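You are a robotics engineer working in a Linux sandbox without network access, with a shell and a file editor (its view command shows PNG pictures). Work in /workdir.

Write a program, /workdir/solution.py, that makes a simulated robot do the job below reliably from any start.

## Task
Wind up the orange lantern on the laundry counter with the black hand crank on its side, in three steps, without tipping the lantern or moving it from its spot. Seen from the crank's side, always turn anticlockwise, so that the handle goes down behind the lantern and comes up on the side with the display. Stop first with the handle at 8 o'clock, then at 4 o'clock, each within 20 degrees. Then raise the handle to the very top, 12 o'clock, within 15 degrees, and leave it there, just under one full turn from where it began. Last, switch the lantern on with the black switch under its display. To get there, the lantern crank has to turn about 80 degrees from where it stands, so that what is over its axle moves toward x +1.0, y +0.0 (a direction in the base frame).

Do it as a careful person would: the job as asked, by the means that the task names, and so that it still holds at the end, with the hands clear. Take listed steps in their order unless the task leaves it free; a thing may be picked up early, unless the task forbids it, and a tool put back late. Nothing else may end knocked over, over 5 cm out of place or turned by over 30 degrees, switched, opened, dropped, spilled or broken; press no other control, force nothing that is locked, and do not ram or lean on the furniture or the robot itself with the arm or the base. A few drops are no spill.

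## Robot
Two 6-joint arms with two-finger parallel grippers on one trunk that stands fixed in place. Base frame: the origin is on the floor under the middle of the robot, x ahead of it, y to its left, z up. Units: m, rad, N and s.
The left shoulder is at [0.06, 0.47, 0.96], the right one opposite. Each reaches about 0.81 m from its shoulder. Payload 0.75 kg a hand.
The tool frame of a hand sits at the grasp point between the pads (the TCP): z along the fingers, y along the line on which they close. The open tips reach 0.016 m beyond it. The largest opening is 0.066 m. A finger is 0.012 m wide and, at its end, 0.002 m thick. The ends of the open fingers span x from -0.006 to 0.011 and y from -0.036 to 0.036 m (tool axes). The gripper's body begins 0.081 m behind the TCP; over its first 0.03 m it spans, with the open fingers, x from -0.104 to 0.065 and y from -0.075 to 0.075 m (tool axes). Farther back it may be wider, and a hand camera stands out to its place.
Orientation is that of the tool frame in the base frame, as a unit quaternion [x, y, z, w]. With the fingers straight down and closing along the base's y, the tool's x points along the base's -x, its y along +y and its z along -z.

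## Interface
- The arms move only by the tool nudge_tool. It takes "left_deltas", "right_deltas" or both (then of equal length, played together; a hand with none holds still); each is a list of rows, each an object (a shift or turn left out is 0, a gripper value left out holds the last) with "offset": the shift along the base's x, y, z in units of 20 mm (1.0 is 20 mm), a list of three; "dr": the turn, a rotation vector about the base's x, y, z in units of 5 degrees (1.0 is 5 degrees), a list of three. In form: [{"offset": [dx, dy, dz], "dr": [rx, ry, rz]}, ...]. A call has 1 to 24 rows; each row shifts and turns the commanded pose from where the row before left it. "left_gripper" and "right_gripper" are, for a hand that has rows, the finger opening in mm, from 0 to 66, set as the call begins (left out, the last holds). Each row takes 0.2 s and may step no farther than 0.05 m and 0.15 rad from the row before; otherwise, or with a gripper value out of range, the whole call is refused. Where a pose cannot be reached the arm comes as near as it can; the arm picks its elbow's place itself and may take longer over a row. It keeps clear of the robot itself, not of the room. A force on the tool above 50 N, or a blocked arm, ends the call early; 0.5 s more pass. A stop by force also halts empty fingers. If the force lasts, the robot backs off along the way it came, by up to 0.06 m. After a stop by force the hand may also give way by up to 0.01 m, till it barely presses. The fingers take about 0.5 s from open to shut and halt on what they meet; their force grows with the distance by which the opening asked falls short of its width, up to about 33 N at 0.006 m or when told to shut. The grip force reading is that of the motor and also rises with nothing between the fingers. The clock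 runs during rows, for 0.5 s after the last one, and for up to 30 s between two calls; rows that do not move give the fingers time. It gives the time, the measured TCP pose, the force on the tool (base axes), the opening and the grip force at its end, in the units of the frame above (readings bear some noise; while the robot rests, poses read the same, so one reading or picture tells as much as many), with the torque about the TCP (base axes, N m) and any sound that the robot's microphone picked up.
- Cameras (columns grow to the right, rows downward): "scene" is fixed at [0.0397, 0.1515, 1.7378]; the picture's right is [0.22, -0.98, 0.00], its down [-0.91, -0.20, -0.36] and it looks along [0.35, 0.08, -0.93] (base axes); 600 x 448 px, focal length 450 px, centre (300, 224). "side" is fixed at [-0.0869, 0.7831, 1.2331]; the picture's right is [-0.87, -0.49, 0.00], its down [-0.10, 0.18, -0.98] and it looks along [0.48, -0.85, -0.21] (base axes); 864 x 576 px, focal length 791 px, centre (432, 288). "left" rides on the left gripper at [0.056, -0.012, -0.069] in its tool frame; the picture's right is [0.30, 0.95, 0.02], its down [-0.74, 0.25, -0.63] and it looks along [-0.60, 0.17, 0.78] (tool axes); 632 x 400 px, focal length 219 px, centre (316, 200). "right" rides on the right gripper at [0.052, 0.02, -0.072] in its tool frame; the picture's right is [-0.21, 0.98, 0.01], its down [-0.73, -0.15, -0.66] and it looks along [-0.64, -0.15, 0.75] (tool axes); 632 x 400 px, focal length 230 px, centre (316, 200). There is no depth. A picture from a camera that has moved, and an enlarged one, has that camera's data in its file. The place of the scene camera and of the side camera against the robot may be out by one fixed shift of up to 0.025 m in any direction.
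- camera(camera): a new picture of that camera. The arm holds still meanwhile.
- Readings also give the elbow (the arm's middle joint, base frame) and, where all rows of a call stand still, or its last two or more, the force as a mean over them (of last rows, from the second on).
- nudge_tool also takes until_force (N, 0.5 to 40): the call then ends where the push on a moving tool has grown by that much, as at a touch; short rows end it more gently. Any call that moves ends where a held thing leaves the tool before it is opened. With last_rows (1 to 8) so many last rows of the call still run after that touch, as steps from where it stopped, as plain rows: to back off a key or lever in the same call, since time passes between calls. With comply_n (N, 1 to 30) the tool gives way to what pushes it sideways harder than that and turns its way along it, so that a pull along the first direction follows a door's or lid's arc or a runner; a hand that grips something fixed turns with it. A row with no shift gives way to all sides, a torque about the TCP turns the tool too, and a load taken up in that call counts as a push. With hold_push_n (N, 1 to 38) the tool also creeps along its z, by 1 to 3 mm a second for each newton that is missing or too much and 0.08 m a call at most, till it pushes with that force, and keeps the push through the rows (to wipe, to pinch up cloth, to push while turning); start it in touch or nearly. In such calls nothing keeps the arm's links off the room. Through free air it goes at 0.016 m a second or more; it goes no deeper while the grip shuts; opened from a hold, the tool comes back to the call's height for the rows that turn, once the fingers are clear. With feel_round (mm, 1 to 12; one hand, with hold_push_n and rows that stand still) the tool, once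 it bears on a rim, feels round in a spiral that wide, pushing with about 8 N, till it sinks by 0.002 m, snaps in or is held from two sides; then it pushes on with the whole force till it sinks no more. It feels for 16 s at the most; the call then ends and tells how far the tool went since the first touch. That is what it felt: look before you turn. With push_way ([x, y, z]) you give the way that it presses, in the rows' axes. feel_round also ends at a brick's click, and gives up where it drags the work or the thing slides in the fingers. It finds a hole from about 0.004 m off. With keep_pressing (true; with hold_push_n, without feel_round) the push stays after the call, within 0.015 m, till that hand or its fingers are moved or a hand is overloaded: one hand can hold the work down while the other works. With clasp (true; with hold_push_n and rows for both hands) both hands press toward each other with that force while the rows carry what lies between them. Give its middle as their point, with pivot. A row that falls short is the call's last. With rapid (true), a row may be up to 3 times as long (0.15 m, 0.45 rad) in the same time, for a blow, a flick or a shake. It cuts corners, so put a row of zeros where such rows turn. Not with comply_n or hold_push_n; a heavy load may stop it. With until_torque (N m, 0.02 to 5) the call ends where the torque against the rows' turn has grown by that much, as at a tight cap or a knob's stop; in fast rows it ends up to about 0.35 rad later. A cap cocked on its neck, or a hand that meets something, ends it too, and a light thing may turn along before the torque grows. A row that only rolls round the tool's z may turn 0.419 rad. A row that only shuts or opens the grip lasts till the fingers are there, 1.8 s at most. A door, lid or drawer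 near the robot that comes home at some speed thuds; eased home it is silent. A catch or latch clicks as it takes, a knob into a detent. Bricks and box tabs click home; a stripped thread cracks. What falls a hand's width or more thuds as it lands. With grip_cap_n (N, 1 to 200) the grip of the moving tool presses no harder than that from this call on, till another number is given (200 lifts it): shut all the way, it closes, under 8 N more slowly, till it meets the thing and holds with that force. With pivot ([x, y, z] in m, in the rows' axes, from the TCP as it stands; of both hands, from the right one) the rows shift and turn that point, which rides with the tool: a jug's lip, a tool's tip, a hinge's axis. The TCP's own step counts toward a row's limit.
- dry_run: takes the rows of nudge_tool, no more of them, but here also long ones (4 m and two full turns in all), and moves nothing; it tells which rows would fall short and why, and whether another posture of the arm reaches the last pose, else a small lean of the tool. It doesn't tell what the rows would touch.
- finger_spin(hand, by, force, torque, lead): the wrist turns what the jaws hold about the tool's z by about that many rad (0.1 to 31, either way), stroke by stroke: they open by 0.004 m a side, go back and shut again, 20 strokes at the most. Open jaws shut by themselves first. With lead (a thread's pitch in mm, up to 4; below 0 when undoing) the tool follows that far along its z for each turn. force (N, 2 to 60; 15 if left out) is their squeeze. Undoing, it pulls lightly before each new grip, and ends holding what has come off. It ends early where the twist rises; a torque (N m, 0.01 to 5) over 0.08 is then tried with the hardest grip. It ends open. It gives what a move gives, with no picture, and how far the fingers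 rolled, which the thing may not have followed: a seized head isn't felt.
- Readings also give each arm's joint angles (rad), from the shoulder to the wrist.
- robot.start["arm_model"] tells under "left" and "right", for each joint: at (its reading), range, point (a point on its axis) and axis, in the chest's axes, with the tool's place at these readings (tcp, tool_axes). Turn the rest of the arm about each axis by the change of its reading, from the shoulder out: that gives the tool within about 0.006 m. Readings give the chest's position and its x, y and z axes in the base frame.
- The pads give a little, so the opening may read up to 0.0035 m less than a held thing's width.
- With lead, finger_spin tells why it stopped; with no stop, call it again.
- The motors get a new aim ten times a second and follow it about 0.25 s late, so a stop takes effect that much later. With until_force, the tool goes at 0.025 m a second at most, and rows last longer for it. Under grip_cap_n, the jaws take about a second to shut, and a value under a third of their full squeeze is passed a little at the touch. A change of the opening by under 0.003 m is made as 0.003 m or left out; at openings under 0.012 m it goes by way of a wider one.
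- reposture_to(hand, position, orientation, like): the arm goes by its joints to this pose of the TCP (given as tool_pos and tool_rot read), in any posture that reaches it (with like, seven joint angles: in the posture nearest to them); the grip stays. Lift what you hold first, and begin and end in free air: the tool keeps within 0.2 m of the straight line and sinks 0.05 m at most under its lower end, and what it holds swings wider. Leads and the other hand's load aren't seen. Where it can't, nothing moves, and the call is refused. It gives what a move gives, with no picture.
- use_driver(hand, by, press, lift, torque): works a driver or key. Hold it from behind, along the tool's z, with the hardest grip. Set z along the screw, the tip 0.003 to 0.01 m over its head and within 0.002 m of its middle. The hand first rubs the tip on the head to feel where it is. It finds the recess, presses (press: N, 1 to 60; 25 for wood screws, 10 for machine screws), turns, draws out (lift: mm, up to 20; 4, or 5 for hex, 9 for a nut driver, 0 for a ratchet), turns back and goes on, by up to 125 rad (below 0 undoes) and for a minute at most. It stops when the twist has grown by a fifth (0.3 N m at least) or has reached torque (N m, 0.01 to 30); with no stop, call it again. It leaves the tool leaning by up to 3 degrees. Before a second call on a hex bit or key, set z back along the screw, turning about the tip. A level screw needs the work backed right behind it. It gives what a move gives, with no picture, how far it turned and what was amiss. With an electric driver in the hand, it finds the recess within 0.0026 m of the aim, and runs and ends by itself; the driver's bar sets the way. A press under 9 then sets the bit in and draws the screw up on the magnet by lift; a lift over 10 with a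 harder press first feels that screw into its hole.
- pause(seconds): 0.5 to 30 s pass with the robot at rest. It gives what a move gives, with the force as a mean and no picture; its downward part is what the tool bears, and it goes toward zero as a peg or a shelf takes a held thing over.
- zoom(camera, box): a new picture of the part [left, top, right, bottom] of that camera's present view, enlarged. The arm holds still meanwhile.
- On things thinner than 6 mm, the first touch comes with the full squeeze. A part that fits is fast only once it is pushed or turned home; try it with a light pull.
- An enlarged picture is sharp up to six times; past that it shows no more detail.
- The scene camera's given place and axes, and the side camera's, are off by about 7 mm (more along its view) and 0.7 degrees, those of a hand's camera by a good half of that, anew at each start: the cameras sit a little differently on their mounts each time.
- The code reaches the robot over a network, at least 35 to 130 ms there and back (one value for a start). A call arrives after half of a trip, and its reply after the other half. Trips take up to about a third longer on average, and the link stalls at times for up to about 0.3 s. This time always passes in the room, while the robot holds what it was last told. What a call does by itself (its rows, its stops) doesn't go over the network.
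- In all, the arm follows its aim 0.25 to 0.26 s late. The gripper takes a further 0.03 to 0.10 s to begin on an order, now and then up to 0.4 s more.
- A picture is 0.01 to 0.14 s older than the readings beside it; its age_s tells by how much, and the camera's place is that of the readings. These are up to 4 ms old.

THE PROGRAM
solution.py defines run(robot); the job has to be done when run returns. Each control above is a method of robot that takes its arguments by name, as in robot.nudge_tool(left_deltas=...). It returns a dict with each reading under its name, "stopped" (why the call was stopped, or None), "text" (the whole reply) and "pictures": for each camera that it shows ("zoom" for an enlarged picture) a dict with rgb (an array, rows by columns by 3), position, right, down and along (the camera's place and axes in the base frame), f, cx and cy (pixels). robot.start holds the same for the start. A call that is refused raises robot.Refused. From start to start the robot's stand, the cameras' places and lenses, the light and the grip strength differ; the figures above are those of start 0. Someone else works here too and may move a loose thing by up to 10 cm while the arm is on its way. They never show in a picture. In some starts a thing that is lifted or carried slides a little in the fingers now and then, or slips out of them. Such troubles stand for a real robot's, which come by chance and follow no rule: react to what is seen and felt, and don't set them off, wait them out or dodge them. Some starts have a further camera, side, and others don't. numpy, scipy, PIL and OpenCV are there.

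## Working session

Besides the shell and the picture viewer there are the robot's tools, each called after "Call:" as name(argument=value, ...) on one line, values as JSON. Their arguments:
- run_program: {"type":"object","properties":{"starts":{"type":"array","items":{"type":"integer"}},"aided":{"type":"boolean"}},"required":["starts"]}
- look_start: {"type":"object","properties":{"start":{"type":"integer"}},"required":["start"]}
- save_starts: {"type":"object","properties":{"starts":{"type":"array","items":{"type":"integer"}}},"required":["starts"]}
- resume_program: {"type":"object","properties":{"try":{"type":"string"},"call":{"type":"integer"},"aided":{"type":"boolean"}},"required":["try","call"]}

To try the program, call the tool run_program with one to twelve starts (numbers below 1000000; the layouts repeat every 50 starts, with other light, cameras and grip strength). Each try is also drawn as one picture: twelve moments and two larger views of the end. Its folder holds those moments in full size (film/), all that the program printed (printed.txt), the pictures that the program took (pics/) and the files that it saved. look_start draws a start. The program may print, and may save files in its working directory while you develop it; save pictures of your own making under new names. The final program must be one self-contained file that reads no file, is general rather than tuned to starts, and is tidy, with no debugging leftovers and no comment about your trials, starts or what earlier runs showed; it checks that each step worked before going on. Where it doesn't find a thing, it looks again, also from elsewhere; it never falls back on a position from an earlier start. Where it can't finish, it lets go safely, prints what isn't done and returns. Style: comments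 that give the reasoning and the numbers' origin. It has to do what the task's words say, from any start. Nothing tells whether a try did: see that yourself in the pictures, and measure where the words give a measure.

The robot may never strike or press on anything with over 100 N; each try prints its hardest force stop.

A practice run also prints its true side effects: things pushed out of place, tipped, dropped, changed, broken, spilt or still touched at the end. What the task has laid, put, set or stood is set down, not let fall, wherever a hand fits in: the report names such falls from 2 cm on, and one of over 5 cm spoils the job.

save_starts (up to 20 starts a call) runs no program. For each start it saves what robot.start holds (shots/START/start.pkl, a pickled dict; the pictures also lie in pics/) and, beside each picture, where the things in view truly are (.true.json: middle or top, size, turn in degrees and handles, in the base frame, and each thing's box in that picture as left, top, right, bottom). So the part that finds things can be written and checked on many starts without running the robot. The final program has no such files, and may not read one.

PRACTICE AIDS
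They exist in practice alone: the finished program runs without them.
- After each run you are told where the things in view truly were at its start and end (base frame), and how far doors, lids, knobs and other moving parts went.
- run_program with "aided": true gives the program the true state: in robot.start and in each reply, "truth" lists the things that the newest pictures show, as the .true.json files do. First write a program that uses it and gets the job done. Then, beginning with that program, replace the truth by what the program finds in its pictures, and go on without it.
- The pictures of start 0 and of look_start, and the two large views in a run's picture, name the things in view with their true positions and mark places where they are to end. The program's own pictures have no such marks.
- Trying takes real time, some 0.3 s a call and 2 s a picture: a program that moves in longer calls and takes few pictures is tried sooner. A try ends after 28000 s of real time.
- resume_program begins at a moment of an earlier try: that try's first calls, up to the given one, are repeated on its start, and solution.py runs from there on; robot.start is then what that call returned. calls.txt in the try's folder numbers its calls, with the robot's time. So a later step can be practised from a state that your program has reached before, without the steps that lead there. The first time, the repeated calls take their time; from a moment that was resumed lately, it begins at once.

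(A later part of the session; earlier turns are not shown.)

```bash
cd /workdir && cat src/f_plan.py
```

```text
# ---------------------------------------------------------------- planning

WIDE, AROUND_HANDLE = 0.066, 0.040  # finger openings
FINGERTIP = np.array([0.003, 0, 0.0155])
PADS = np.array([0.002, 0, -0.003])  # where the handle's axis is to cross the fingers


@lru_cache
def hand_balls(opening):
    """Balls (x, y, z, radius) that fill a hand, in its tool's axes, as measured on the gripper."""
    balls = [[0.056, y, -0.077, 0.016] for y in (-0.014, 0.014)]  # camera
    balls += [[0, 0, z, 0.036] for z in (-0.11, -0.14, -0.17, -0.2)]  # motor and wrist
    for side in (-1, 1):
        for t in (0, 0.12, 0.25, 0.4, 0.6, 0.8, 1):  # finger
            balls += [[x, side * (opening / 2 + y), 0.0155 - 0.069 * t, 0]
                      for x in (-0.0025 - 0.024 * t, 0.0083 + 0.022 * t) for y in (0.006 * t, 0.001 + 0.028 * t)]
        balls += [[x, side * y, z, 0.011]  # rail
                  for x in (-0.012, 0.012) for y in (0.025, 0.045, 0.066) for z in (-0.076, -0.09)]
        balls += [[x, side * 0.008, z, 0.019] for x, z in ((-0.098, -0.102), (-0.08, -0.114))]  # bracket
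    return np.array(balls)


def pointing(azimuth, dip):
    """The tool's axes with its fingers toward an azimuth, dipped below level, its camera underneath."""
    return rot(azimuth * UP) @ rot((np.pi / 2 + dip) * EY)


class Stroke:
    """One grip on the handle, and the angle (span) through which it turns the crank. The fingers slant
    from the handle's axis; they come from above at roll 0, and from the display's side at 90 degrees."""

    GRIPS = list(product(np.arange(26, 79, 4) * DEG, np.arange(-50, 121, 4) * DEG))

    def __init__(self, slant, roll, span=0.0):
        self.slant, self.roll, self.span = slant, roll, span

    def pose(self, lantern, turn=0.0):
        # The handle doesn't spin on its lever, so the hand rolls with it, and a little ahead: the pads'
        # friction then gives about half of the crank's torque, where it would otherwise add as much.
        R = rot((1.05 * turn + min(turn, 4 * DEG) - self.roll) * EY) @ pointing(-np.pi / 2, self.slant)
        # 11 mm in from the handle's end, which keeps the fingertips 6 mm off the lever.
        handle = AXLE_HEIGHT * UP + rot((lantern.crank + turn) * EY) @ [0, 0.076, CRANK_RADIUS]
        return lantern.pose @ Pose(handle - R @ PADS, R)


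def press_pose(lantern, swing, dip, bank, gap):
    """The end of the shut fingers a gap before the top edge of the switched-off rocker, where it takes
    the least force. The hand is swung about the vertical, dipped and banked from pointing square at it."""
    R = pointing(swing, dip) @ rot(bank * UP)
    edge = ROCKER_PIVOT + rot(-ROCKER_THROW * EY) @ [-0.0045, 0, 0.0133]
    return lantern.pose @ Pose(edge - gap * EX - R @ [0, 0, 0.0155], R)


class Planner:
    """Chooses poses and ways that the arms reach and that keep them clear of everything."""

    def __init__(self, belief, corner):
        self.belief, self.corner = belief, corner

    def leeway(self, arm, pose):
        """How far inside the arm's range a pose is, in m (0.1 m for a radian); below 0 outside it."""
        angles, chain = arm.angles_to_read(pose), arm.chain
        # The joints keep 5 degrees for corrections, and the wrist stays 11 degrees from straight, where it whips round.
        low, high = chain.limits.T
        joints = min(np.minimum(angles - low, high - angles).min() - 0.08, angles[4] - 0.2)
        return min(0.1 * joints, chain.spare_reach(pose @ arm.mount(arm.error).inv()) - 0.004)

    def clearance(self, arm, pose, opening, touching=()):
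        """The room to spare round a hand and its arm, in m, but for the parts that it is to touch."""
        lantern, balls = self.belief.lantern, hand_balls(opening)
        centres, radii = pose(balls[:, :3]), balls[:, 3]
        # Past the counter's edges a hand may dip a little lower than its top.
        x, y, _ = self.corner.inv()(centres).T
        free = centres[:, 2] - lantern.pose.p[2] + np.clip(np.maximum(-x, y) - 0.01, 0, 0.02)
        for solid, place in lantern.parts():
            if solid not in touching:
                free = np.minimum(free, solid.distance(place.inv()(centres)))
        for other in self.belief.arms.values():
            if other is not arm:
                theirs = hand_balls(other.opening)
                free = np.minimum(free, (cdist(centres, other.pose()(theirs[:, :3])) - theirs[:, 3]).min(1) - 0.014)
                # The robot itself keeps a hand away from where the other wrist is aimed, lower while that one presses.
                free = np.minimum(free, cdist(centres, other.aim(np.outer([-0.14, -0.18, -0.22], UP))).min(1) - 0.06)
        # An error of a few degrees moves a part the more, the farther it is from the fingertips.
        return (free - radii - 0.002 - 0.06 * np.linalg.norm(balls[:, :3], axis=1)).min()

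    def elbow_room(self, arm, pose):
        """How far an arm is from the space past the counter's left end, where a drying rack stands. Its top
        bar, 0.41 m above the counter, begins 0.07 m before the corner and 0.265 m to its left; below,
        it slopes away. The arm is filled with balls 0.06 m wide, two abreast at the elbow's housing."""
        frames = arm.chain.frames(arm.chain.angles(pose))
        upper = frames[1](block((-0.06, 0), (-0.03, 0.03), (0.3,)))
        fore = frames[2](np.vstack([block((0,), (-0.015, 0.015), (0.05, 0.25)), block((0,), (0,), (0.1, 0.15, 0.2))]))
        hand = pose(block((-0.08, 0.05), (-0.05, 0.05), (-0.09,)))
        x, y, z = self.corner.inv()(np.vstack([upper, fore, hand, pose.p])).T
        gaps = np.array([-0.07 - x, 0.93 * (0.265 - y) + 0.38 * (0.41 - z)])
        return (np.linalg.norm(np.maximum(gaps, 0), axis=0) + np.minimum(gaps.max(0), 0)).min() - 0.045

    def ease(self, arm, poses, opening, touching=()):
        """The least room of any kind over some poses; more than 12 mm is no better. The rack's place is
        known only half as well as the others, so its room counts half."""
        least = min([0.012] + [self.leeway(arm, pose) for pose in poses])
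        for pose in poses:
            if least > -0.004:
                least = min(least, self.clearance(arm, pose, opening, touching), self.elbow_room(arm, pose) / 2)
        return least

    def smooth(self, arm, poses):
        """A jump of the angles is a joint's end, or the wrist whipping through its straight posture."""
        return abs(np.diff([arm.angles_to_read(pose) for pose in poses], axis=0)).max() < 0.45

    def route(self, arm, goal):
        """Poses from where the hand is to a goal in free air, or None: straight if that keeps 0.02 m
        of room, else by the joints in a bow. Near an end that has less room, it only has to gain room."""
        def room(pose):
            return np.r_[self.clearance(arm, pose, arm.opening), self.elbow_room(arm, pose), 3 * self.leeway(arm, pose)]

        def lack(poses, wanted=(0.02, 0.02, 0), gain=0.15):
            wants = [np.min([wanted] + [has + gain * np.linalg.norm(pose.p - p) for p, has in ends], axis=0)
                     for pose in poses]
            return np.maximum(np.subtract(wants, [room(pose) for pose in poses]), 0).ravel()

        def bowed(shape):
            bow = (1 - t) * chain.angles(start) + t * chain.angles(goal) + np.sin(np.pi * t) * shape[:6]
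            bow[:, :3] += np.sin(2 * np.pi * t) * shape[6:]
            return [chain.tool(angles) for angles in bow]

        def clear(poses):
            between = [one.toward(other, k / 8) for one, other in zip(poses, poses[1:]) for k in range(8)]
            return lack(between, (0.004, 0, 0), 0).max() < 0.004

        chain, start = arm.chain, arm.pose()
        ends = [(pose.p, room(pose) - 0.002) for pose in (start, goal)]
        turn = abs(chain.angles(goal) - chain.angles(start)).max()
        if turn > 4.7:  # no room to unwind the wrist on the way
            return None
        # The steps are short at the ends, where it is tight.
        t = np.sin(np.linspace(0, np.pi / 2, 5 + int(8 * turn)))[:, None] ** 2
        straight = [start.toward(goal, share) for share in t[:, 0]]
        if self.smooth(arm, straight) and lack(straight).max() < 0.002 and clear(straight):
            return straight[1:]
        # The search begins with no bow, then with the shoulder or the elbow raised.
        best = np.inf, None
        for joints in ((0, 0, 0), (0, -0.5, 0), (-0.2, 0, -0.5)):
            shape = np.r_[joints, np.zeros(6)] + 0.01
            found = least_squares(lambda shape: np.r_[lack(bowed(shape)), 0.004 * shape], shape, max_nfev=15, x_scale=0.2)
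            worst = found.fun[:-len(shape)].max()
            if worst < best[0] and clear(bowed(found.x)):
                best = worst, bowed(found.x)[1:]
            if best[0] < 0.004:
                break
        return best[1]

    def swivel(self, arm, goal):
        """Poses that roll the open fingers round the handle to a new grip, or None. On the way the fingers may
        slant more or less, whichever gives the most room."""
        start, grip = arm.pose(), Pose(PADS)
        if np.linalg.norm(start(PADS) - goal(PADS)) > 0.025:
            return None
        shares = np.linspace(0, 1, 3 + int(start.gap(goal)[1] / 0.1))
        ways = [[(start @ grip).toward(goal @ grip, t) @ Pose(R=rot(bow * np.sin(np.pi * t) * EY)) @ grip.inv()
                 for t in shares] for bow in np.array([0, -8, 8, -16, 16, -24, 24]) * DEG]
        eases = [self.ease(arm, way[1:-1], AROUND_HANDLE, (LEVER,)) if self.smooth(arm, way) else -1 for way in ways]
        return ways[np.argmax(np.round(eases, 3))][1:] if max(eases) > -0.004 else None

    def way_out(self, arm, pose):
        """A shift of 0.05 m, in the tool's axes, that takes a hand from a pose at the lantern into free air."""
        def merit(shift):
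            poses = [pose @ Pose(share * shift) for share in (0.2, 0.5, 1)]
            room = sum(min(0.025, self.clearance(arm, each, arm.opening)) for each in poses)
            return room + 10 * min(0, self.leeway(arm, poses[-1]), self.elbow_room(arm, poses[-1]) / 2 - 0.005)
        return max((rot(angle * DEG * EY) @ (-0.05 * UP) for angle in (0, -20, 20, -40, 40, -60, 60)), key=merit)

    def bearing(self, arm):
        x, y, _ = self.belief.lantern.pose.p - arm.chain.shoulder
        return np.arctan2(y, x)

    def viewpoints(self, arm):
        """Poses that show the whole lantern between and past the open fingers, the best first."""
        lantern, lens = self.belief.lantern, self.belief.brackets[arm.hand].p
        found = []
        for swing, dip in product((0, -20, 20, -40, 40), (58, 68, 48)):
            R = pointing(self.bearing(arm) + swing * DEG, dip * DEG)
            pose = Pose(lantern.pose(0.14 * UP) - R @ (lens + 0.26 * unit(FINGERTIP - lens)), R)
            sees_crank = -R[:, 2] @ lantern.pose.R[:, 1] if arm.hand == "left" else 0
            if self.leeway(arm, pose) > 0 and min(self.clearance(arm, pose, WIDE), self.elbow_room(arm, pose) / 3) > 0.01:
                found.append((sees_crank - abs(swing) / 200 - abs(dip - 58) / 50, pose))
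        return [pose for _, pose in sorted(found, key=lambda entry: -entry[0])]

    def on_cap(self, arm, dip):
        """The open fingers laid astride the cap, which is 6 mm lower there, their tips 8 mm past its middle."""
        R = pointing(self.bearing(arm), dip)
        return Pose(self.belief.lantern.pose((LANTERN_HEIGHT - 0.006) * UP) - R @ [0.010, 0, 0.0075], R)

    def holding_dip(self, arm):
        """At about 18 degrees the pads' edges bear on the cap; steeper fingers stand on their slippery tips.
        The elbow has to stay bent: in a stretched arm the joints' friction alone reads as 35 N."""
        def merit(dip):
            pose = self.on_cap(arm, dip)
            reach = min(0.05, arm.chain.spare_reach(pose)) + 10 * min(0, self.leeway(arm, pose))
            return reach - 0.01 * abs(dip - 18 * DEG)
        return max(np.arange(14, 35) * DEG, key=merit)

    def in_reach(self, arm):
        """Whether there is room for a short stroke all along the rest of the handle's circle."""
        def room(lantern, grip):
            return self.ease(arm, [Stroke(*grip).pose(lantern, turn * DEG) for turn in (0, 6, 12)], AROUND_HANDLE, CRANK)
        now = self.belief.lantern
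        return all(any(room(Lantern(now.pose, crank), grip) > 0.001 for grip in Stroke.GRIPS)
                   for crank in np.arange(now.crank, 345 * DEG, 20 * DEG))

    def stroke(self, arm, goal):
        """The next stroke toward a crank angle. Where the arm can't roll through the whole step,
        the step is shared out evenly over as few grips as will do."""
        lantern, left = self.belief.lantern, goal - self.belief.lantern.crank
        # The wrist should stay near where it is, and near a grip from above, which the circle's bottom needs.
        near = [arm.angles_to_read(pose) for pose in (arm.pose(), Stroke(45 * DEG, 20 * DEG).pose(lantern))]
        best = -np.inf, None
        for slant, roll in Stroke.GRIPS:
            stroke = Stroke(slant, roll)
            angles, ease = arm.angles_to_read(stroke.pose(lantern)), np.inf
            cost = 0.006 * abs(slant - 45 * DEG) + 0.0015 * abs(angles - near).max(1).sum()
            for turn in np.linspace(0, left, int(left / (4 * DEG)) + 2):
                pose = stroke.pose(lantern, turn)
                before, angles = angles, arm.angles_to_read(pose)
                ease = min(ease, self.ease(arm, [pose], AROUND_HANDLE, CRANK))
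                if ease < -0.003 or abs(angles - before).max() > 0.45:
                    break
                # Twice the span is worth 10 mm of room, but never the last of it.
                span = left / np.ceil(left / (turn + 1e-6))
                merit = 0.01 * np.log(span) + 0.7 * ease + 4 * min(ease, 0) - cost
                if turn > 0 and merit > best[0]:
                    best = merit, Stroke(slant, roll, span)
                    best[1].ease = ease
        if not best[1]:
            raise Trouble("no grip on the handle is within reach")
        return best[1]

    def press(self, arm):
        """The swing, dip and bank of the hand for the switch: as square on to it as there is room for."""
        def merit(angles):
            poses = [press_pose(self.belief.lantern, *angles, gap) for gap in (0.02, 0.05)]
            near = press_pose(self.belief.lantern, *angles, -0.012)
            ease = min(self.ease(arm, poses, 0), self.ease(arm, [near], 0, (ROCKER, BODY)))
            return ease + 4 * min(ease, 0) - np.square(angles) @ [0.012, 0.012, 0.008]
        return max(block(range(-60, 61, 10), range(15, 46, 5), range(-45, 46, 15)) * DEG, key=merit)
```

```bash
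cd /workdir && cat src/g_job.py
```

```text
# ---------------------------------------------------------------- the job

# The crank takes about 0.7 N m: half comes from the pads' twist (N m), half from a force at its radius (N).
CRANK_TWIST, CRANK_FORCE = 0.35, 7.0
# With the joints' friction on top, this stays under the 50 N at which the robot stops.
HOLDING_FORCE = 27.0


class Job:
    """The steps of the job. Each checks its result and raises Trouble if it has failed."""

    def __init__(self, robot):
        self.robot = robot
        # With the display toward the robot, the crank is on the left hand's side.
        self.worker, self.holder = self.arms = Arm(robot, "left"), Arm(robot, "right")
        self.belief = Belief(robot, {arm.hand: arm for arm in self.arms})
        self.plan, self.dip = None, None
        self.stopped_at, self.switched, self.askew = {}, False, 0.0
        self.weight, self.effort = HOLDING_FORCE, CRANK_FORCE

    @property
    def lantern(self):
        return self.belief.lantern

    def move(self, arm, path, speed):
        if not path:
            raise Trouble(f"there is no clear way for the {arm.hand} hand")
        if not arm.follow(path, speed):
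            raise Trouble(f"the {arm.hand} arm was held up on its way")

    def draw_out(self, arm):
        """Takes a hand that is close to anything straight into free air."""
        pose = arm.pose()
        if self.plan.clearance(arm, pose, arm.opening) < 0.012:
            shift = self.plan.way_out(arm, pose)
            self.move(arm, [pose @ Pose(share * shift) for share in (0.2, 0.5, 1)], 0.06)

    def stand_back(self, arm):
        """Takes a hand to where it is clear of the lantern and sees all of it."""
        self.draw_out(arm)
        routes = (self.plan.route(arm, pose) for pose in self.plan.viewpoints(arm)[:3])
        self.move(arm, next(filter(None, routes), None), 0.15)

    def approach(self, arm, target, shift=None, stride=np.inf):
        """Brings a hand to target(), a pose at the lantern. It stops to look after each stride and a shift short of
        the target, and plans anew if the lantern is farther off than the arm's own error of 25 mm explains."""
        shift = self.plan.way_out(arm, target()) if shift is None else shift
        self.draw_out(arm)
        for _ in range(10):
            path = self.plan.route(arm, target() @ Pose(shift))
            if not path:
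                self.stand_back(arm)
                path = self.plan.route(arm, target() @ Pose(shift)) or []
            leg = path[:1 + sum(arm.pose().gap(pose)[0] < stride for pose in path[1:])]
            self.move(arm, leg, 0.15)
            self.look(arm)
            if leg == path and arm.pose().gap(target() @ Pose(shift))[0] < 0.035:
                return self.move(arm, [target() @ Pose(share * shift) for share in (0.85, 0.6, 0.3, 0)], 0.06)
        raise Trouble("the lantern keeps moving")

    def look(self, arm, crank=False, least=0.4):
        """Finds the lantern with a hand's camera; the second picture allows for a move of 0.1 m."""
        if self.belief.look(arm, crank, least):
            return
        say("# LOOK AGAIN")
        self.belief.loosen(0.04, 15 * DEG)
        if not self.belief.look(arm, crank):
            raise Trouble(f"the {arm.hand} camera doesn't find the lantern where it was")

    def survey(self):
        """Finds the lantern with whichever fixed camera sees it."""
        for _ in range(3):
            for camera in ("scene", "side"):
                fit = camera in self.robot.start["pictures"] and self.belief.survey(camera)
                if fit:
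                    return fit
            # A hand may hide the lantern. Leaning back at the shoulder takes it up and away from the counter.
            for arm in self.arms:
                angles = arm.chain.angles(arm.pose())
                if angles[1] > -0.5:
                    path = [arm.chain.tool(angles + [0, -lean, lean / 2, 0, 0, 0]) for lean in (0.1, 0.2, 0.3)]
                    self.move(arm, path, 0.1)
        raise Trouble("the lantern was not found")

    def find(self):
        """Finds the lantern and the counter from afar, then with each hand's camera from nearby."""
        fit = self.survey()
        self.plan = Planner(self.belief, counter_corner(View(self.robot.start["pictures"]["scene"]), fit.thing.pose.p))
        for arm in self.arms:
            self.stand_back(arm)
        fit = self.survey()
        self.look(self.worker, crank=True)
        self.look(self.holder)
        # The fixed camera misplaces the counter just as it has misplaced the lantern.
        self.plan.corner = self.plan.corner.shifted(self.lantern.pose.p - fit.thing.pose.p)

    def bear_down(self, path, shares, aside=0.0):
        """Presses the holding hand down at each pose of a path with a share of the weight, and aside with a force."""
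        if not self.holder.follow(path, 0.03, [np.r_[aside - share * self.weight * UP, 0, 0, 0] for share in shares]):
            self.weight *= 0.85
            raise Trouble("the robot stopped the hand that holds the lantern")

    def seat(self):
        return self.plan.on_cap(self.holder, self.dip)

    def check_hold(self):
        """15 mm aside a finger comes off the cap, and with nothing under it the hand sinks by 60 mm."""
        say("# seat", (self.holder.pose().p - self.seat().p) * 1000, tr())
        if self.holder.pose().gap(self.seat())[0] > 0.015:
            raise Trouble("the holding hand is off the cap")

    def hold(self):
        """Presses the lantern onto the counter by its cap. It is too wide for the fingers
        anywhere, and the 10 N that the crank takes would tip it or push it away."""
        arm = self.holder
        self.dip, self.weight = self.plan.holding_dip(arm), min(self.weight, HOLDING_FORCE)
        # The hand comes in level: from higher up, its camera would look past the cap.
        # Until it is held the lantern may be moved by someone, hence the short strides.
        self.approach(arm, lambda: self.seat().shifted(0.02 * UP), rot(-self.dip * EY) @ (-0.05 * UP), stride=0.05)
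        self.look(arm)
        above = self.seat().shifted(0.01 * UP)
        self.move(arm, [above], 0.03)
        self.bear_down([above] + [self.seat()] * 4, (0, 0.15, 0.4, 0.7, 1))
        say("# held", self.dip / DEG, arm.reply["right_contact_force"], "gap", arm.reading.gap(arm.aim)[0])
        self.check_hold()

    def hold_harder(self):
        """Presses by up to a third harder, in steps that keep the reading well under the robot's limit."""
        seat = self.holder.pose()
        while self.weight < 35 and np.linalg.norm(self.holder.felt) < 38:
            self.weight += 3
            self.bear_down([seat] * 2, (1, 1))

    def turn_lantern(self, by):
        """Turns the lantern on its spot with the holding hand, by 8 degrees at the most, and looks how far it went."""
        spot, seat, by = self.lantern.pose, self.holder.pose(), np.clip(by, -8 * DEG, 8 * DEG)
        places = [spot @ Pose(R=rot(share * by * UP)) for share in (0, 0.5, 1)]
        path = [place @ spot.inv() @ seat for place in places]
        if self.plan.leeway(self.holder, path[-1]) < 0:
            return
        self.bear_down(path, (1, 1, 1))
        self.lantern.pose = places[-1]
        self.belief.loosen(0.003, 4 * DEG)
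        self.look(self.worker)
        self.askew += rotvec(spot.R.T @ self.lantern.pose.R)[2]
        say("# turned", self.askew / DEG, tr())

    def bring_in_reach(self):
        """Where the crank faces so far away that part of its circle is out of reach, turns it toward
        the working arm. That is undone at the end, and stays under the 30 degrees that count as out of place."""
        for _ in range(3):
            if abs(self.askew) > 19 * DEG or self.plan.in_reach(self.worker):
                return
            x, y, _ = self.lantern.pose.inv()(self.worker.chain.shoulder)
            self.turn_lantern(np.arctan2(-x, y))

    def straighten(self):
        """Turns the lantern back by as much as it was turned to bring the crank in reach."""
        for _ in range(4):
            if abs(self.askew) > 3 * DEG:
                self.stand_back(self.worker)
                self.turn_lantern(-self.askew)

    def roll(self, span):
        """Turns the crank by the gripped handle, 8 degrees a call, and tells how far it went. The arm is
        soft, so it is given a force: along the circle as much as keeps the handle going (0.4 N more
        for each degree that it trails), and across the circle what cancels any force felt there."""
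        arm, lantern = self.worker, self.lantern
        axle, axis, start = lantern.pose(AXLE_HEIGHT * UP), lantern.pose.R[:, 1], arm.pose()
        grip = start(PADS) - axle
        spoke = unit(grip - grip @ axis * axis)
        ways = np.column_stack([np.cross(axis, spoke), spoke, axis])
        force, turned, rolled = self.effort * EX, 0.0, 0.0
        for _ in range(int(span / (5 * DEG)) + 4):
            step = min(8 * DEG, span - turned)
            path, loads = [], []
            for more in np.linspace(0, step, 4):
                R, swing = rot((rolled + 1.05 * more) * axis) @ start.R, rot((turned + more) * axis)
                path.append(Pose(axle + swing @ grip - R @ PADS, R))
                loads.append(np.r_[swing @ ways @ force, CRANK_TWIST * axis])
            if step < 2 * DEG or not self.plan.smooth(arm, path):
                break
            # Pads that slip let the hand roll on beyond the plan, so its room is checked as it goes.
            if turned and self.plan.ease(arm, path[1:], arm.opening, CRANK) < -0.003:
                break
            if not arm.follow(path, 0.05, loads):
                break
            now, aimed = arm.pose(), turned + step
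            turned = np.arctan2(*(now(PADS) - axle) @ ways[:, :2])
            rolled = rotvec(now.R @ start.R.T) @ axis
            felt, doubt = arm.force()
            aside = np.linalg.solve(np.eye(3) + doubt / 4 ** 2, felt - force[0] * swing @ ways[:, 0]) @ swing @ ways
            say("      aimed %.1f turned %.1f rolled %.1f est %.1f" % (aimed / DEG, turned / DEG, rolled / DEG, (lantern.crank + turned) / DEG), "P", force, "felt", aside + [force[0], 0, 0], "r %.1f a %.1f" % (1000 * np.linalg.norm(np.cross(now(PADS) - axle, axis)), 1000 * (now(PADS) - axle) @ axis))
            if np.linalg.norm(now(PADS) - axle - rot(turned * axis) @ grip) > 0.005:
                break  # off the circle: the grip or the lantern slides
            force = np.clip(force + np.r_[0.4 * (aimed - turned) / DEG, -0.5 * aside[1:]], [3, -6, -6], [18, 6, 6])
        self.effort = force[0]
        return turned

    def stroke(self, goal):
        """Grips the handle, turns it toward a crank angle, lets go and looks where it is."""
        arm = self.worker
        stroke = self.plan.stroke(arm, goal)
        path = self.plan.swivel(arm, stroke.pose(self.lantern))
        say("STROKE %.0f/%.0f:%.0f e%.0f" % (stroke.slant / DEG, stroke.roll / DEG, stroke.span / DEG, stroke.ease * 1000), bool(path))
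        if path:
            self.move(arm, path, 0.06)
        else:
            self.approach(arm, lambda: stroke.pose(self.lantern))
        self.look(arm, least=0.25)  # this near, the hand's shadow can hide half of the edges
        arm.settle(stroke.pose(self.lantern))
        arm.grip(0, 4)
        if not 0.012 < arm.opening < 0.023:  # the handle is 18 mm thick, and the pads give
            raise Trouble("the fingers missed the handle")
        began, span = self.lantern.crank, min(stroke.span, goal - self.lantern.crank)
        self.lantern.crank += self.roll(span)
        arm.relax()
        arm.grip(AROUND_HANDLE)
        self.belief.loosen(0.003, 2 * DEG, 15 * DEG)
        self.look(arm, crank=True, least=0.25)
        self.check_hold()
        if self.effort > 9.5:  # about what the hold bears without slipping
            self.hold_harder()
        # Where the crank has stuck, the next stroke begins with the force at which this one ended.
        if self.lantern.crank - began > span / 2:
            self.effort = (self.effort + CRANK_FORCE) / 2

    def wind(self, hour):
        """Brings the handle to a stop, to within 5 degrees by the pictures, and lets it rest there."""
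        self.worker.grip(AROUND_HANDLE)
        goal, strokes = min(STOPS[hour], 357 * DEG), 0  # the crank's travel ends at the top
        while self.lantern.crank < goal - 5 * DEG:
            if strokes == 12:  # even at the edge of the arm's reach a stroke gains 10 degrees
                raise Trouble("the crank doesn't turn")
            self.stroke(goal)
            strokes += 1
        say("# stop", self.lantern.crank / DEG, tr())
        self.robot.pause(seconds=2)
        self.stopped_at[hour] = self.lantern.crank
        print(f"The handle rests {(self.lantern.crank - STOPS[hour]) / DEG:+.0f} degrees from {hour} o'clock.")

    def clicked(self):
        return any("click" in arm.sounds for arm in self.arms)

    def press(self, arm, touch):
        """Presses the switch, which the fingers meet at the pose touch, 3 N harder at a time until it clicks
        or they have gone past its travel of 5 mm. The rocker's edge rises by 30 degrees as it goes in; the push
        rises by only half of that, or the fingers would slide off. The holding hand pushes back with about a third
        of the force: the cap is nearly four times as high as the switch, so more would tip the lantern."""
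        back, seat = self.lantern.pose.R[:, 0], self.holder.pose()
        way = unit(back + np.tan(15 * DEG) * UP)
        before = touch.shifted(-0.007 * way)
        arm.settle(before)
        arm.sounds = self.holder.sounds = ""
        for push in range(0, 28, 3):
            self.bear_down([seat] * 2, (1, 1), -(3 + push / 3) * back)
            depth = min(push / 3 - 1, 4) / 1000  # a stretched arm is stiff, so it also goes in by 1 mm at a time
            moved = arm.follow([before, touch.shifted(depth * way)], 0.02, [np.r_[push * way, 0, 0, 0]] * 2)
            if self.clicked() or not moved or (arm.pose().p - touch.p) @ way > 0.008:
                break
        say("# pressed", push, self.lantern.pose.inv()(arm.pose()([0, 0, 0.0155])) * 1000, tr())
        self.bear_down([seat] * 2, (1, 1))
        arm.follow([touch.shifted(-gap * back) for gap in (0.004, 0.012)], 0.04)
        self.switched = self.clicked()
        self.belief.loosen(0.003, 2 * DEG)

    def switch_on(self):
        """Tips the rocker over with the shut fingers; with no click, it tries a little lower and higher."""
        arm = self.worker
        angles = self.plan.press(arm)
        say("# press", arm.hand, np.array(angles) / DEG)
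        self.approach(arm, lambda: press_pose(self.lantern, *angles, 0.03))
        # The fingers' end reaches 2.5 mm above its middle line; it holds best if it doesn't overlap the rocker.
        for rise in (-0.0025, -0.005, 0.001):
            self.look(arm)
            arm.grip(0)
            self.move(arm, [press_pose(self.lantern, *angles, 0.012)], 0.05)
            self.look(arm)
            self.press(arm, press_pose(self.lantern, *angles, 0).shifted(rise * UP))
            self.move(arm, [press_pose(self.lantern, *angles, 0.03)], 0.05)
            arm.grip(AROUND_HANDLE)
            if self.switched:
                print("The switch has clicked over.")
                return
        raise Trouble("the switch didn't click")

    def let_go(self):
        """Takes both hands clear, the holding one last."""
        for arm in self.arms:
            for _ in range(3):
                try:
                    arm.relax()
                    if arm.opening < AROUND_HANDLE - 0.005:
                        arm.grip(AROUND_HANDLE)
                    if self.plan:
                        self.stand_back(arm)
                    break
                except (Trouble, self.robot.Refused) as trouble:
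                    print("While letting go:", trouble)

    def undone(self):
        """What is left to do, by the steps' checks and a last look with the hands clear."""
        if 12 in self.stopped_at:
            self.belief.loosen(0.003, 2 * DEG, 15 * DEG)
            if any(self.belief.look(arm, crank=True) for arm in self.arms):
                self.stopped_at[12] = self.lantern.crank
        left = [f"bringing the handle to rest at {hour} o'clock" for hour, goal in STOPS.items()
                if abs(self.stopped_at.get(hour, np.inf) - goal) > 15 * DEG]
        if not self.switched:
            left.append("switching the lantern on")
        if abs(self.askew) > 5 * DEG:
            left.append("turning the lantern back to face as it did")
        return left


def run(robot):
    job = Job(robot)
    # After a failed step, a fresh look and a fresh hold go on from where the crank stands.
    for _ in range(4):
        try:
            job.find()
            job.hold()
            job.bring_in_reach()
            for hour in STOPS:
                if hour not in job.stopped_at:
                    job.wind(hour)
            job.switch_on()
            job.straighten()
        except (Trouble, robot.Refused) as trouble:
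            say("# TROUBLE", trouble)
            print("Letting go:", trouble)
        finally:
            job.let_go()
        if job.switched:
            break
    for step in job.undone():
        print("Not done:", step)
```

```bash
cd /workdir && cat src/b_shapes.py src/e_belief.py src/z_dev.py; cat mk.sh t.sh mkfinal.py ed.py show.py
```

```text
# ---------------------------------------------------------------- shapes

BLACK, ORANGE, PALE, ANY, HAND = range(5)


class Solid:
    """A convex part of one colour."""

    def __init__(self, colour, *points):
        hull = ConvexHull(np.vstack(points))
        self.colour, self.points = colour, hull.points[hull.vertices]
        planes = np.unique(hull.equations.round(6), axis=0)
        self.normals, self.offsets = planes[:, :3], planes[:, 3]

    def distance(self, points):
        """A lower bound on each point's distance from the part, below 0 inside it."""
        return (points @ self.normals.T + self.offsets).max(-1)

    def entry(self, origin, rays):
        """How far along each ray the part begins, inf where the ray misses it."""
        slope = rays @ self.normals.T + 1e-12
        t = -(self.normals @ origin + self.offsets) / slope
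        near, far = np.where(slope < 0, t, 0).max(1), np.where(slope > 0, t, np.inf).min(1)
        return np.where(near < far, near, np.inf)


def block(xs, ys, zs):
    return np.array([[x, y, z] for x in xs for y in ys for z in zs])


def rings(radius, heights, count=32):
    t = np.arange(count) * 2 * np.pi / count
    return np.vstack([np.c_[radius * np.cos(t), radius * np.sin(t), np.full(count, z)] for z in heights])


def roller(radius, ys):
    return rings(radius, ys, 16)[:, [0, 2, 1]]


def rounded_square(half, corner, heights):
    centres = block((corner - half, half - corner), (corner - half, half - corner), (0,))
    return np.vstack([rings(corner, heights, 16) + centre for centre in centres])


# The lantern's own axes: origin under the middle of its foot, x to its back, y out along the
# crank's axle, z up. The sizes are measured on the lantern. The crank's angle counts from
# 12 o'clock, anticlockwise as seen from the crank's side, which is a positive turn about y.
AXLE_HEIGHT, CRANK_RADIUS, HANDLE_RADIUS, LANTERN_HEIGHT = 0.080, 0.045, 0.009, 0.222
ROCKER_PIVOT, ROCKER_THROW = np.array([-0.048, 0, 0.045]), 10 * DEG
FOOT = Solid(BLACK, rings(0.0547, (0,)), rings(0.056, (0.0013, 0.0114)), rings(0.0525, (0.0149,)))
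BODY = Solid(ORANGE, rounded_square(0.045, 0.0225, (0.0149, 0.1275)), rounded_square(0.042, 0.0195, (0.1306,)))
GLOBE = Solid(PALE, rings(0.040, (0.1306, 0.200)))
CAP = Solid(ORANGE, rings(0.050, (0.200, 0.208)), rings(0.0205, (LANTERN_HEIGHT,)))
DISPLAY = Solid(PALE, block((-0.0455, -0.045), (-0.025, 0.025), (0.079, 0.101)))
LEVER = Solid(BLACK, block((-0.0074, 0.0074), (0.0475, 0.055), (-0.0074, 0.054)))
HANDLE = Solid(BLACK, np.vstack([roller(HANDLE_RADIUS, (0.055, 0.086)), roller(0.0077, (0.087,))]) + CRANK_RADIUS * UP)
CRANK = LEVER, HANDLE
ROCKER = Solid(BLACK, block((-0.0045, 0.0045), (-0.0087, 0.0087), (-0.0133, 0.0133)))

# One finger in the tool's axes, with y counted outward from its pad, measured on the gripper.
WEDGE = Solid(BLACK, block((-0.0025, 0.0083), (0, 0.0008), (0.0155,)),
              block((-0.026, 0.022), (0.0063, 0.031), (-0.0535,)))
KNUCKLE = Solid(HAND, roller(0.0135, (0.004, 0.031)) + [0.018, 0, -0.045],
                block((-0.026, 0.023), (0.005, 0.032), (-0.068, -0.054)))


class Lantern:
    """Where the lantern stands, and the angles of its crank and its rocker switch."""

    def __init__(self, pose, crank, rocker=-ROCKER_THROW):
        self.pose, self.crank, self.rocker = pose, crank, rocker

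    def changed(self, step):
        """Shifted by step[:3], turned at axle height by step[3:6], its crank by step[6]."""
        R = rot(step[3:6]) @ self.pose.R
        p = self.pose(AXLE_HEIGHT * UP) + step[:3] - AXLE_HEIGHT * R[:, 2]
        return type(self)(Pose(p, R), self.crank + step[6], self.rocker)

    def parts(self):
        crank = self.pose @ Pose(AXLE_HEIGHT * UP, rot(self.crank * EY))
        rocker = self.pose @ Pose(ROCKER_PIVOT, rot(self.rocker * EY))
        housing = [(solid, self.pose) for solid in (FOOT, BODY, GLOBE, CAP, DISPLAY)]
        return housing + [(LEVER, crank), (HANDLE, crank), (ROCKER, rocker)]


class LanternCap(Lantern):
    """The lantern's cap alone, which looks the same whichever way the lantern faces."""

    def parts(self):
        return [(CAP, self.pose)]


class Fingers:
    """A hand's two fingers, at a tool pose and an opening."""

    def __init__(self, pose, opening):
        self.pose, self.opening = pose, opening

    def changed(self, step):
        return Fingers(self.pose.shifted(step), self.opening)

    def parts(self):
        sides = [self.pose @ Pose(side * self.opening / 2 * EY, np.diag([1, side, 1])) for side in (-1, 1)]
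        return [(solid, side) for side in sides for solid in (WEDGE, KNUCKLE)]


# ---------------------------------------------------------------- knowing where things are

class Belief:
    """A Kalman filter over the lantern's place and the errors of the arms and the fixed cameras.
    The readings put a hand up to 25 mm wrong, by an amount that changes as the wrist turns;
    a few pictures of the lantern from different postures bring that down to a millimetre or two."""

    PLAY = variances([0.0015] * 3, [0.6 * DEG] * 3)  # backlash and bending, which change from move to move
    # The lantern's x, y, z, two tilts, yaw and crank before a close look. It stands flat, so it hardly tilts.
    UNSEEN = variances(0.04, 0.04, 0.02, 0.1 * DEG, 0.1 * DEG, 15 * DEG, 15 * DEG)

    def __init__(self, robot, arms):
        self.robot, self.arms, self.lantern = robot, arms, None
        # The sizes of these errors are those that the robot's description gives.
        arm = block_diag(variances(np.array([1.5, 1.5, 2, 2.5, 2.5, 2.5]) * DEG, [0.004] * 3, [DEG] * 3), self.PLAY)
        self.doubt = block_diag(self.UNSEEN, arm, arm)
        self.slots = {"left": slice(7, 25), "right": slice(25, 43)}
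        self.brackets, self.lens_shifts, self.finger_quality = {}, {}, {}
        for hand, arm in arms.items():
            picture = robot.start["pictures"][hand]
            self.brackets[hand] = arm.reading.inv() @ View(picture).pose
            self.lens_shifts[hand], self.finger_quality[hand] = np.zeros(3), 0.3
            self.place_lens(arm, picture)

    def place_lens(self, arm, picture):
        """A hand's camera sits some millimetres off its given place; its open fingers show how."""
        fingers = Fingers(arm.reading, arm.opening)
        fit = Fit(View(picture), fingers, variances([0.004] * 3), spreads=(14, 10, 8, 6, 4, 3, 2, 1.5))
        if fit.quality > self.finger_quality[arm.hand]:
            self.lens_shifts[arm.hand], self.finger_quality[arm.hand] = -arm.reading.R.T @ fit.step, fit.quality

    def loosen(self, shift=0.0, yaw=0.0, crank=0.0):
        """Allows for the lantern and its crank having moved by about that much."""
        self.doubt[:7, :7] += variances(shift, shift, 0, 0, 0, yaw, crank)

    def survey(self, camera):
        """Looks for the lantern anywhere in reach with a fixed camera."""
        picture = self.robot.camera(camera=camera)["pictures"][camera]
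        view = View(picture)
        # Where the search begins: at a worktop's usual height, the crank 80 degrees before 8 o'clock.
        old = self.lantern or Lantern(Pose([0, 0, 0.88]), STOPS[8] - 80 * DEG)
        guess = LanternCap(Pose([0.45, 0, old.pose.p[2]]), old.crank, old.rocker)
        anywhere = self.UNSEEN + variances(1, 1, 0, 0, 0, 10, 0)
        places = [np.r_[x, y, np.zeros(5)] for x in np.arange(-0.2, 0.31, 0.1) for y in np.arange(-0.4, 0.51, 0.1)]
        # The cap is found first; each likely place is then enlarged, and the whole lantern tried in every direction.
        for rough in match(view, guess, anywhere, places, reach=0.06, keep=6)[:3]:
            middle = rough.thing.pose(LANTERN_HEIGHT / 2 * UP)
            half = view.size / view.size[1] * min(0.17 * view.f / np.linalg.norm(middle - view.pose.p), view.size[1] / 2)
            centre = np.clip(view.project(middle), half, view.size - half)
            box = [int(edge) for edge in np.r_[centre - half, centre + half]]
            close = View(self.robot.zoom(camera=camera, box=box)["pictures"]["zoom"])
            turns = [np.r_[np.zeros(5), yaw, 0] for yaw in np.arange(-180, 180, 12) * DEG]
            fit = match(close, Lantern(rough.thing.pose, old.crank, old.rocker), anywhere, turns, reach=0.03, keep=6)[0]
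            # Chance edges bear out about a quarter of an outline, the real ones more than half.
            if fit.quality > 0.35 and len(fit.weight) > 150:
                self.lantern = fit.thing
                # A fixed camera's own place is out by up to 25 mm.
                self.doubt[:7], self.doubt[:, :7] = 0, 0
                self.doubt[:7, :7] = fit.covariance + variances([0.018] * 3, 0, 0, 3 * DEG, 5 * DEG)
                return fit
        return None

    def look(self, arm, crank=False, least=0.4):
        """Finds the lantern with a hand's camera, near where it is believed to be; with crank, the crank
        may be anywhere. None if the picture bears out less than the least share of its outline."""
        picture = self.robot.camera(camera=arm.hand)["pictures"][arm.hand]
        slot, bracket = self.slots[arm.hand], self.brackets[arm.hand]
        view = View(picture)
        arm.reading = view.pose @ bracket.inv()
        if arm.opening > 0.06:
            self.place_lens(arm, picture)
        # Half of the play is taken to be new since the last picture.
        play = slice(slot.stop - 6, slot.stop)
        arm.error[12:] *= 0.5
        self.doubt[play] *= 0.5
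        self.doubt[:, play] *= 0.5
        self.doubt[play, play] += 0.75 * self.PLAY
        tool = arm.pose()
        view.pose = tool @ bracket.shifted(self.lens_shifts[arm.hand])

        # An error of the arm shows as the opposite move of the lantern.
        axle = self.lantern.pose(AXLE_HEIGHT * UP)
        effect = np.eye(7, len(self.doubt))
        for column, change in enumerate(1e-5 * np.eye(18), slot.start):
            move = arm.pose(change) @ tool.inv()
            effect[:6, column] = -np.r_[move(axle) - axle, rotvec(move.R)] / 1e-5
        doubt = effect @ self.doubt @ effect.T

        # Sliding the outline covers shifts across the view; seeds cover distance, roll, yaw and the crank.
        sight = unit(axle - view.pose.p)
        ways = np.r_[sight, np.zeros(4)], np.r_[np.zeros(3), sight, 0], np.eye(7)[5], np.eye(7)[6]
        steps = [way * np.sqrt(way @ doubt @ way) for way in ways]
        turns = [0] + [k * step for step in steps[1:] for k in (-1.3, 1.3)]
        seeds = [k * steps[0] + turn for k in (-2, -1, 0, 1, 2) for turn in turns]
        reach = 0.015 + 2.5 * np.sqrt(np.diag(doubt)[:3].max())
        covers = [part for each in self.arms.values() for part in Fingers(each.pose(), each.opening).parts()]
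        fit = match(view, self.lantern, doubt, seeds, covers, reach)[0]
        if crank and fit.quality:
            fit = with_best_crank(view, self.lantern, doubt, covers, fit.step)
        # With six freedoms, a chi-square over 30 comes by chance once in 25000 times.
        surprise = fit.step[:6] @ np.linalg.solve(doubt[:6, :6], fit.step[:6])
        if fit.quality < least or len(fit.weight) < 60 or surprise > 30:
            return None
        gain = self.doubt @ effect.T @ np.linalg.inv(doubt)
        change = gain @ fit.step
        self.doubt -= gain @ (doubt - fit.covariance) @ gain.T
        self.lantern = self.lantern.changed(change[:7])
        for hand, each in self.arms.items():
            each.error += change[self.slots[hand]]
        return fit


# ---- development wrapper
import pickle,traceback,time
np.set_printoptions(precision=1,suppress=True,linewidth=200)
_run=run;LOG=[];TR={};LINES=[];STAT=dict(tilt=0,back=0,top=0,shift=0,yaw=0)
def say(*a): LINES.append(' '.join(map(str,a)))
def tr():
    L=TR.get('wind-up lantern')
    if not L: return ''
    L0=TR.setdefault('first',L);d=(np.subtract(L['centre'],L0['centre'])*1000).round().astype(int);c=TR.get('lantern crank',{}).get('now',0)
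    STAT.update(tilt=max(STAT['tilt'],L['tilt']),top=max(STAT['top'],c),shift=max(STAT['shift'],int(np.hypot(*d[:2]))),yaw=max(STAT['yaw'],abs(L['yaw']-L0['yaw'])));STAT['back']=round(max(STAT['back'],STAT['top']-c),1)
    return '|| crank %s sw %s d%s yaw %+.0f tilt %s'%(c,TR.get('lantern switch',{}).get('now'),d[:2],L['yaw']-L0['yaw'],L['tilt'])
class Spy:
    def __init__(s,r):
        s._r=r;s.start=r.start;s.Refused=r.Refused
        for t in r.start.get('truth',[]): TR[t['name']]=t
    def __getattr__(s,n):
        f=getattr(s._r,n)
        def g(**k):
            o=f(**k)
            for t in o.get('truth',[]): TR[t['name']]=t
            x={k:v for k,v in o.items() if k not in s.start and 'allow' not in k and 'mean' not in k and k not in('stops so far','taken') and 'times;' not in k and 'still pressing' not in k}
            if x or o['stopped']: say('NOTE',o['stopped'],x)
            STAT['t']=o.get('time_s',STAT.get('t'));return o
        return g
_send=Arm.send
def send(s,aims,**k):
    r=_send(s,aims,**k);o=s.reply;g=getattr(s,'goal',None);e=''
    if g is not None: e='err %s %s'%((s.pose().p-g.p)*1000,rotvec(s.pose().R@g.R.T)/DEG)
    say('%5.1f'%o['time_s'],s.hand[0],len(aims),k or '',e,'F',np.round(o[s.hand+'_contact_force']).astype(int),'w',o[s.hand+'_opening'],tr())
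    LOG.append(dict(hand=s.hand,kw=k,cmd=(s.aim.p,s.aim.R),way=s.way.copy(),lag=s.lag.copy(),o={k:v for k,v in o.items() if k!='pictures'}));return r
Arm.send=send
_follow=Arm.follow
def follow(s,path,*a,**k): s.goal=path[-1];return _follow(s,path,*a,**k)
Arm.follow=follow
_match=match
def match(view,guess,doubt,trials,covers=(),*a,**k):
    r=_match(view,guess,doubt,trials,covers,*a,**k);f=r[0];n=sum('pic' in e for e in LOG)
    LOG.append(dict(pic=view.picture,cam=(view.pose.p,view.pose.R),guess=(guess.pose.p,guess.pose.R,guess.crank,guess.rocker),doubt=doubt,trials=trials,covers=[(s is WEDGE,p.p,p.R) for s,p in covers],truth=dict(TR),px=f.outline.pixels,w=f.weight,step=f.step))
    say('   pic',n,'q%.2f n%d'%(f.quality,len(f.weight)),f.step[:3]*1000,f.step[3:]/DEG,'crank %.1f'%(f.thing.crank/DEG),'sup %.2f %d'%f.support(LEVER,HANDLE),'chi %.0f'%(f.step[:6]@np.linalg.solve(doubt[:6,:6],f.step[:6])),tr());return r
_wbc=with_best_crank
def with_best_crank(*a):
    f=_wbc(*a);say('#   sweep q%.2f'%f.quality,'crank %.1f'%(f.thing.crank/DEG),'sup %.2f %d'%f.support(LEVER,HANDLE),tr());return f
def run(robot):
    try: _run(Spy(robot))
    except Exception: print(traceback.format_exc()[-700:])
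    print(STAT,tr(),[l[:90] for l in LINES if l.startswith(('NOTE','# LOOK')) and 'click' not in l][:4],[l[2:32] for l in LINES if l.startswith('# pressed')]);open('trace.txt','w').write('\n'.join(LINES)+'\n');pickle.dump(LOG,open('log.pkl','wb'))
#!/bin/sh
cat src/[a-y]_*.py $1 src/z_dev.py > solution.py; python -c "import solution"
#!/bin/sh
# compact stroke trace
python - "$@" <<'P'
import sys,re,glob
L=open(glob.glob(f'runs/{sys.argv[1]}/trace.txt')[0]).read().split('\n')
for i,l in enumerate(L):
    if l.startswith(('STROKE','NOTE','#')): print(l[:200])
    elif 'aimed' in l:
        p=L[i-1];print(re.sub(' +',' ',l.replace('aimed ','').replace('turned','t').replace('rolled','ro').replace('push','P')+' '+p[p.find(' w 0'):].replace('sw -10.0 ','').replace('crank','c')))
P
import glob,re
s=''.join(open(f).read() for f in sorted(glob.glob('src/[a-y]_*.py')))
s=re.sub(r'(?m)^ *say\(.*\n','',s)
s=s.replace("                    best[1].ease = ease\n","")
i=s.index("\n    def support(");j=s.index("\n\nclass Matcher")
s=s[:i]+s[j:]
open('solution.py','w').write(s)
def sub(f,a,b):
    f='src/'+f;s=open(f).read(); assert s.count(a)==1,(f,a,s.count(a)); open(f,'w').write(s.replace(a,b))
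def between(f,a,b,new):
    f='src/'+f;s=open(f).read();i=s.index(a);j=s.index(b,i) if b else len(s);open(f,'w').write(s[:i]+new+s[j:])
from util import *
import sys
log=[e for e in pickle.load(open(glob.glob(f'runs/{sys.argv[1]}/log.pkl')[0],'rb')) if 'pic' in e];ims=[]
for i in map(int,sys.argv[2:]):
    e=log[i];im=e['pic']['rgb'];im=(255*np.clip(im/np.percentile(im.max(2),95),0,1)**.7).astype(np.uint8).copy()
    for p,w in zip(e['px'],e['w']): cv2.circle(im,tuple((p*16).astype(int)),12,(0,255,0) if w>0.4 else (0,120,255) if w>0.1 else (255,0,0),-1,cv2.LINE_AA,4)
    cv2.putText(im,str(i),(5,25),0,0.8,(255,0,255),2);ims.append(im)
tile(ims,min(3,len(ims)),'pics/a.png',1600)
```

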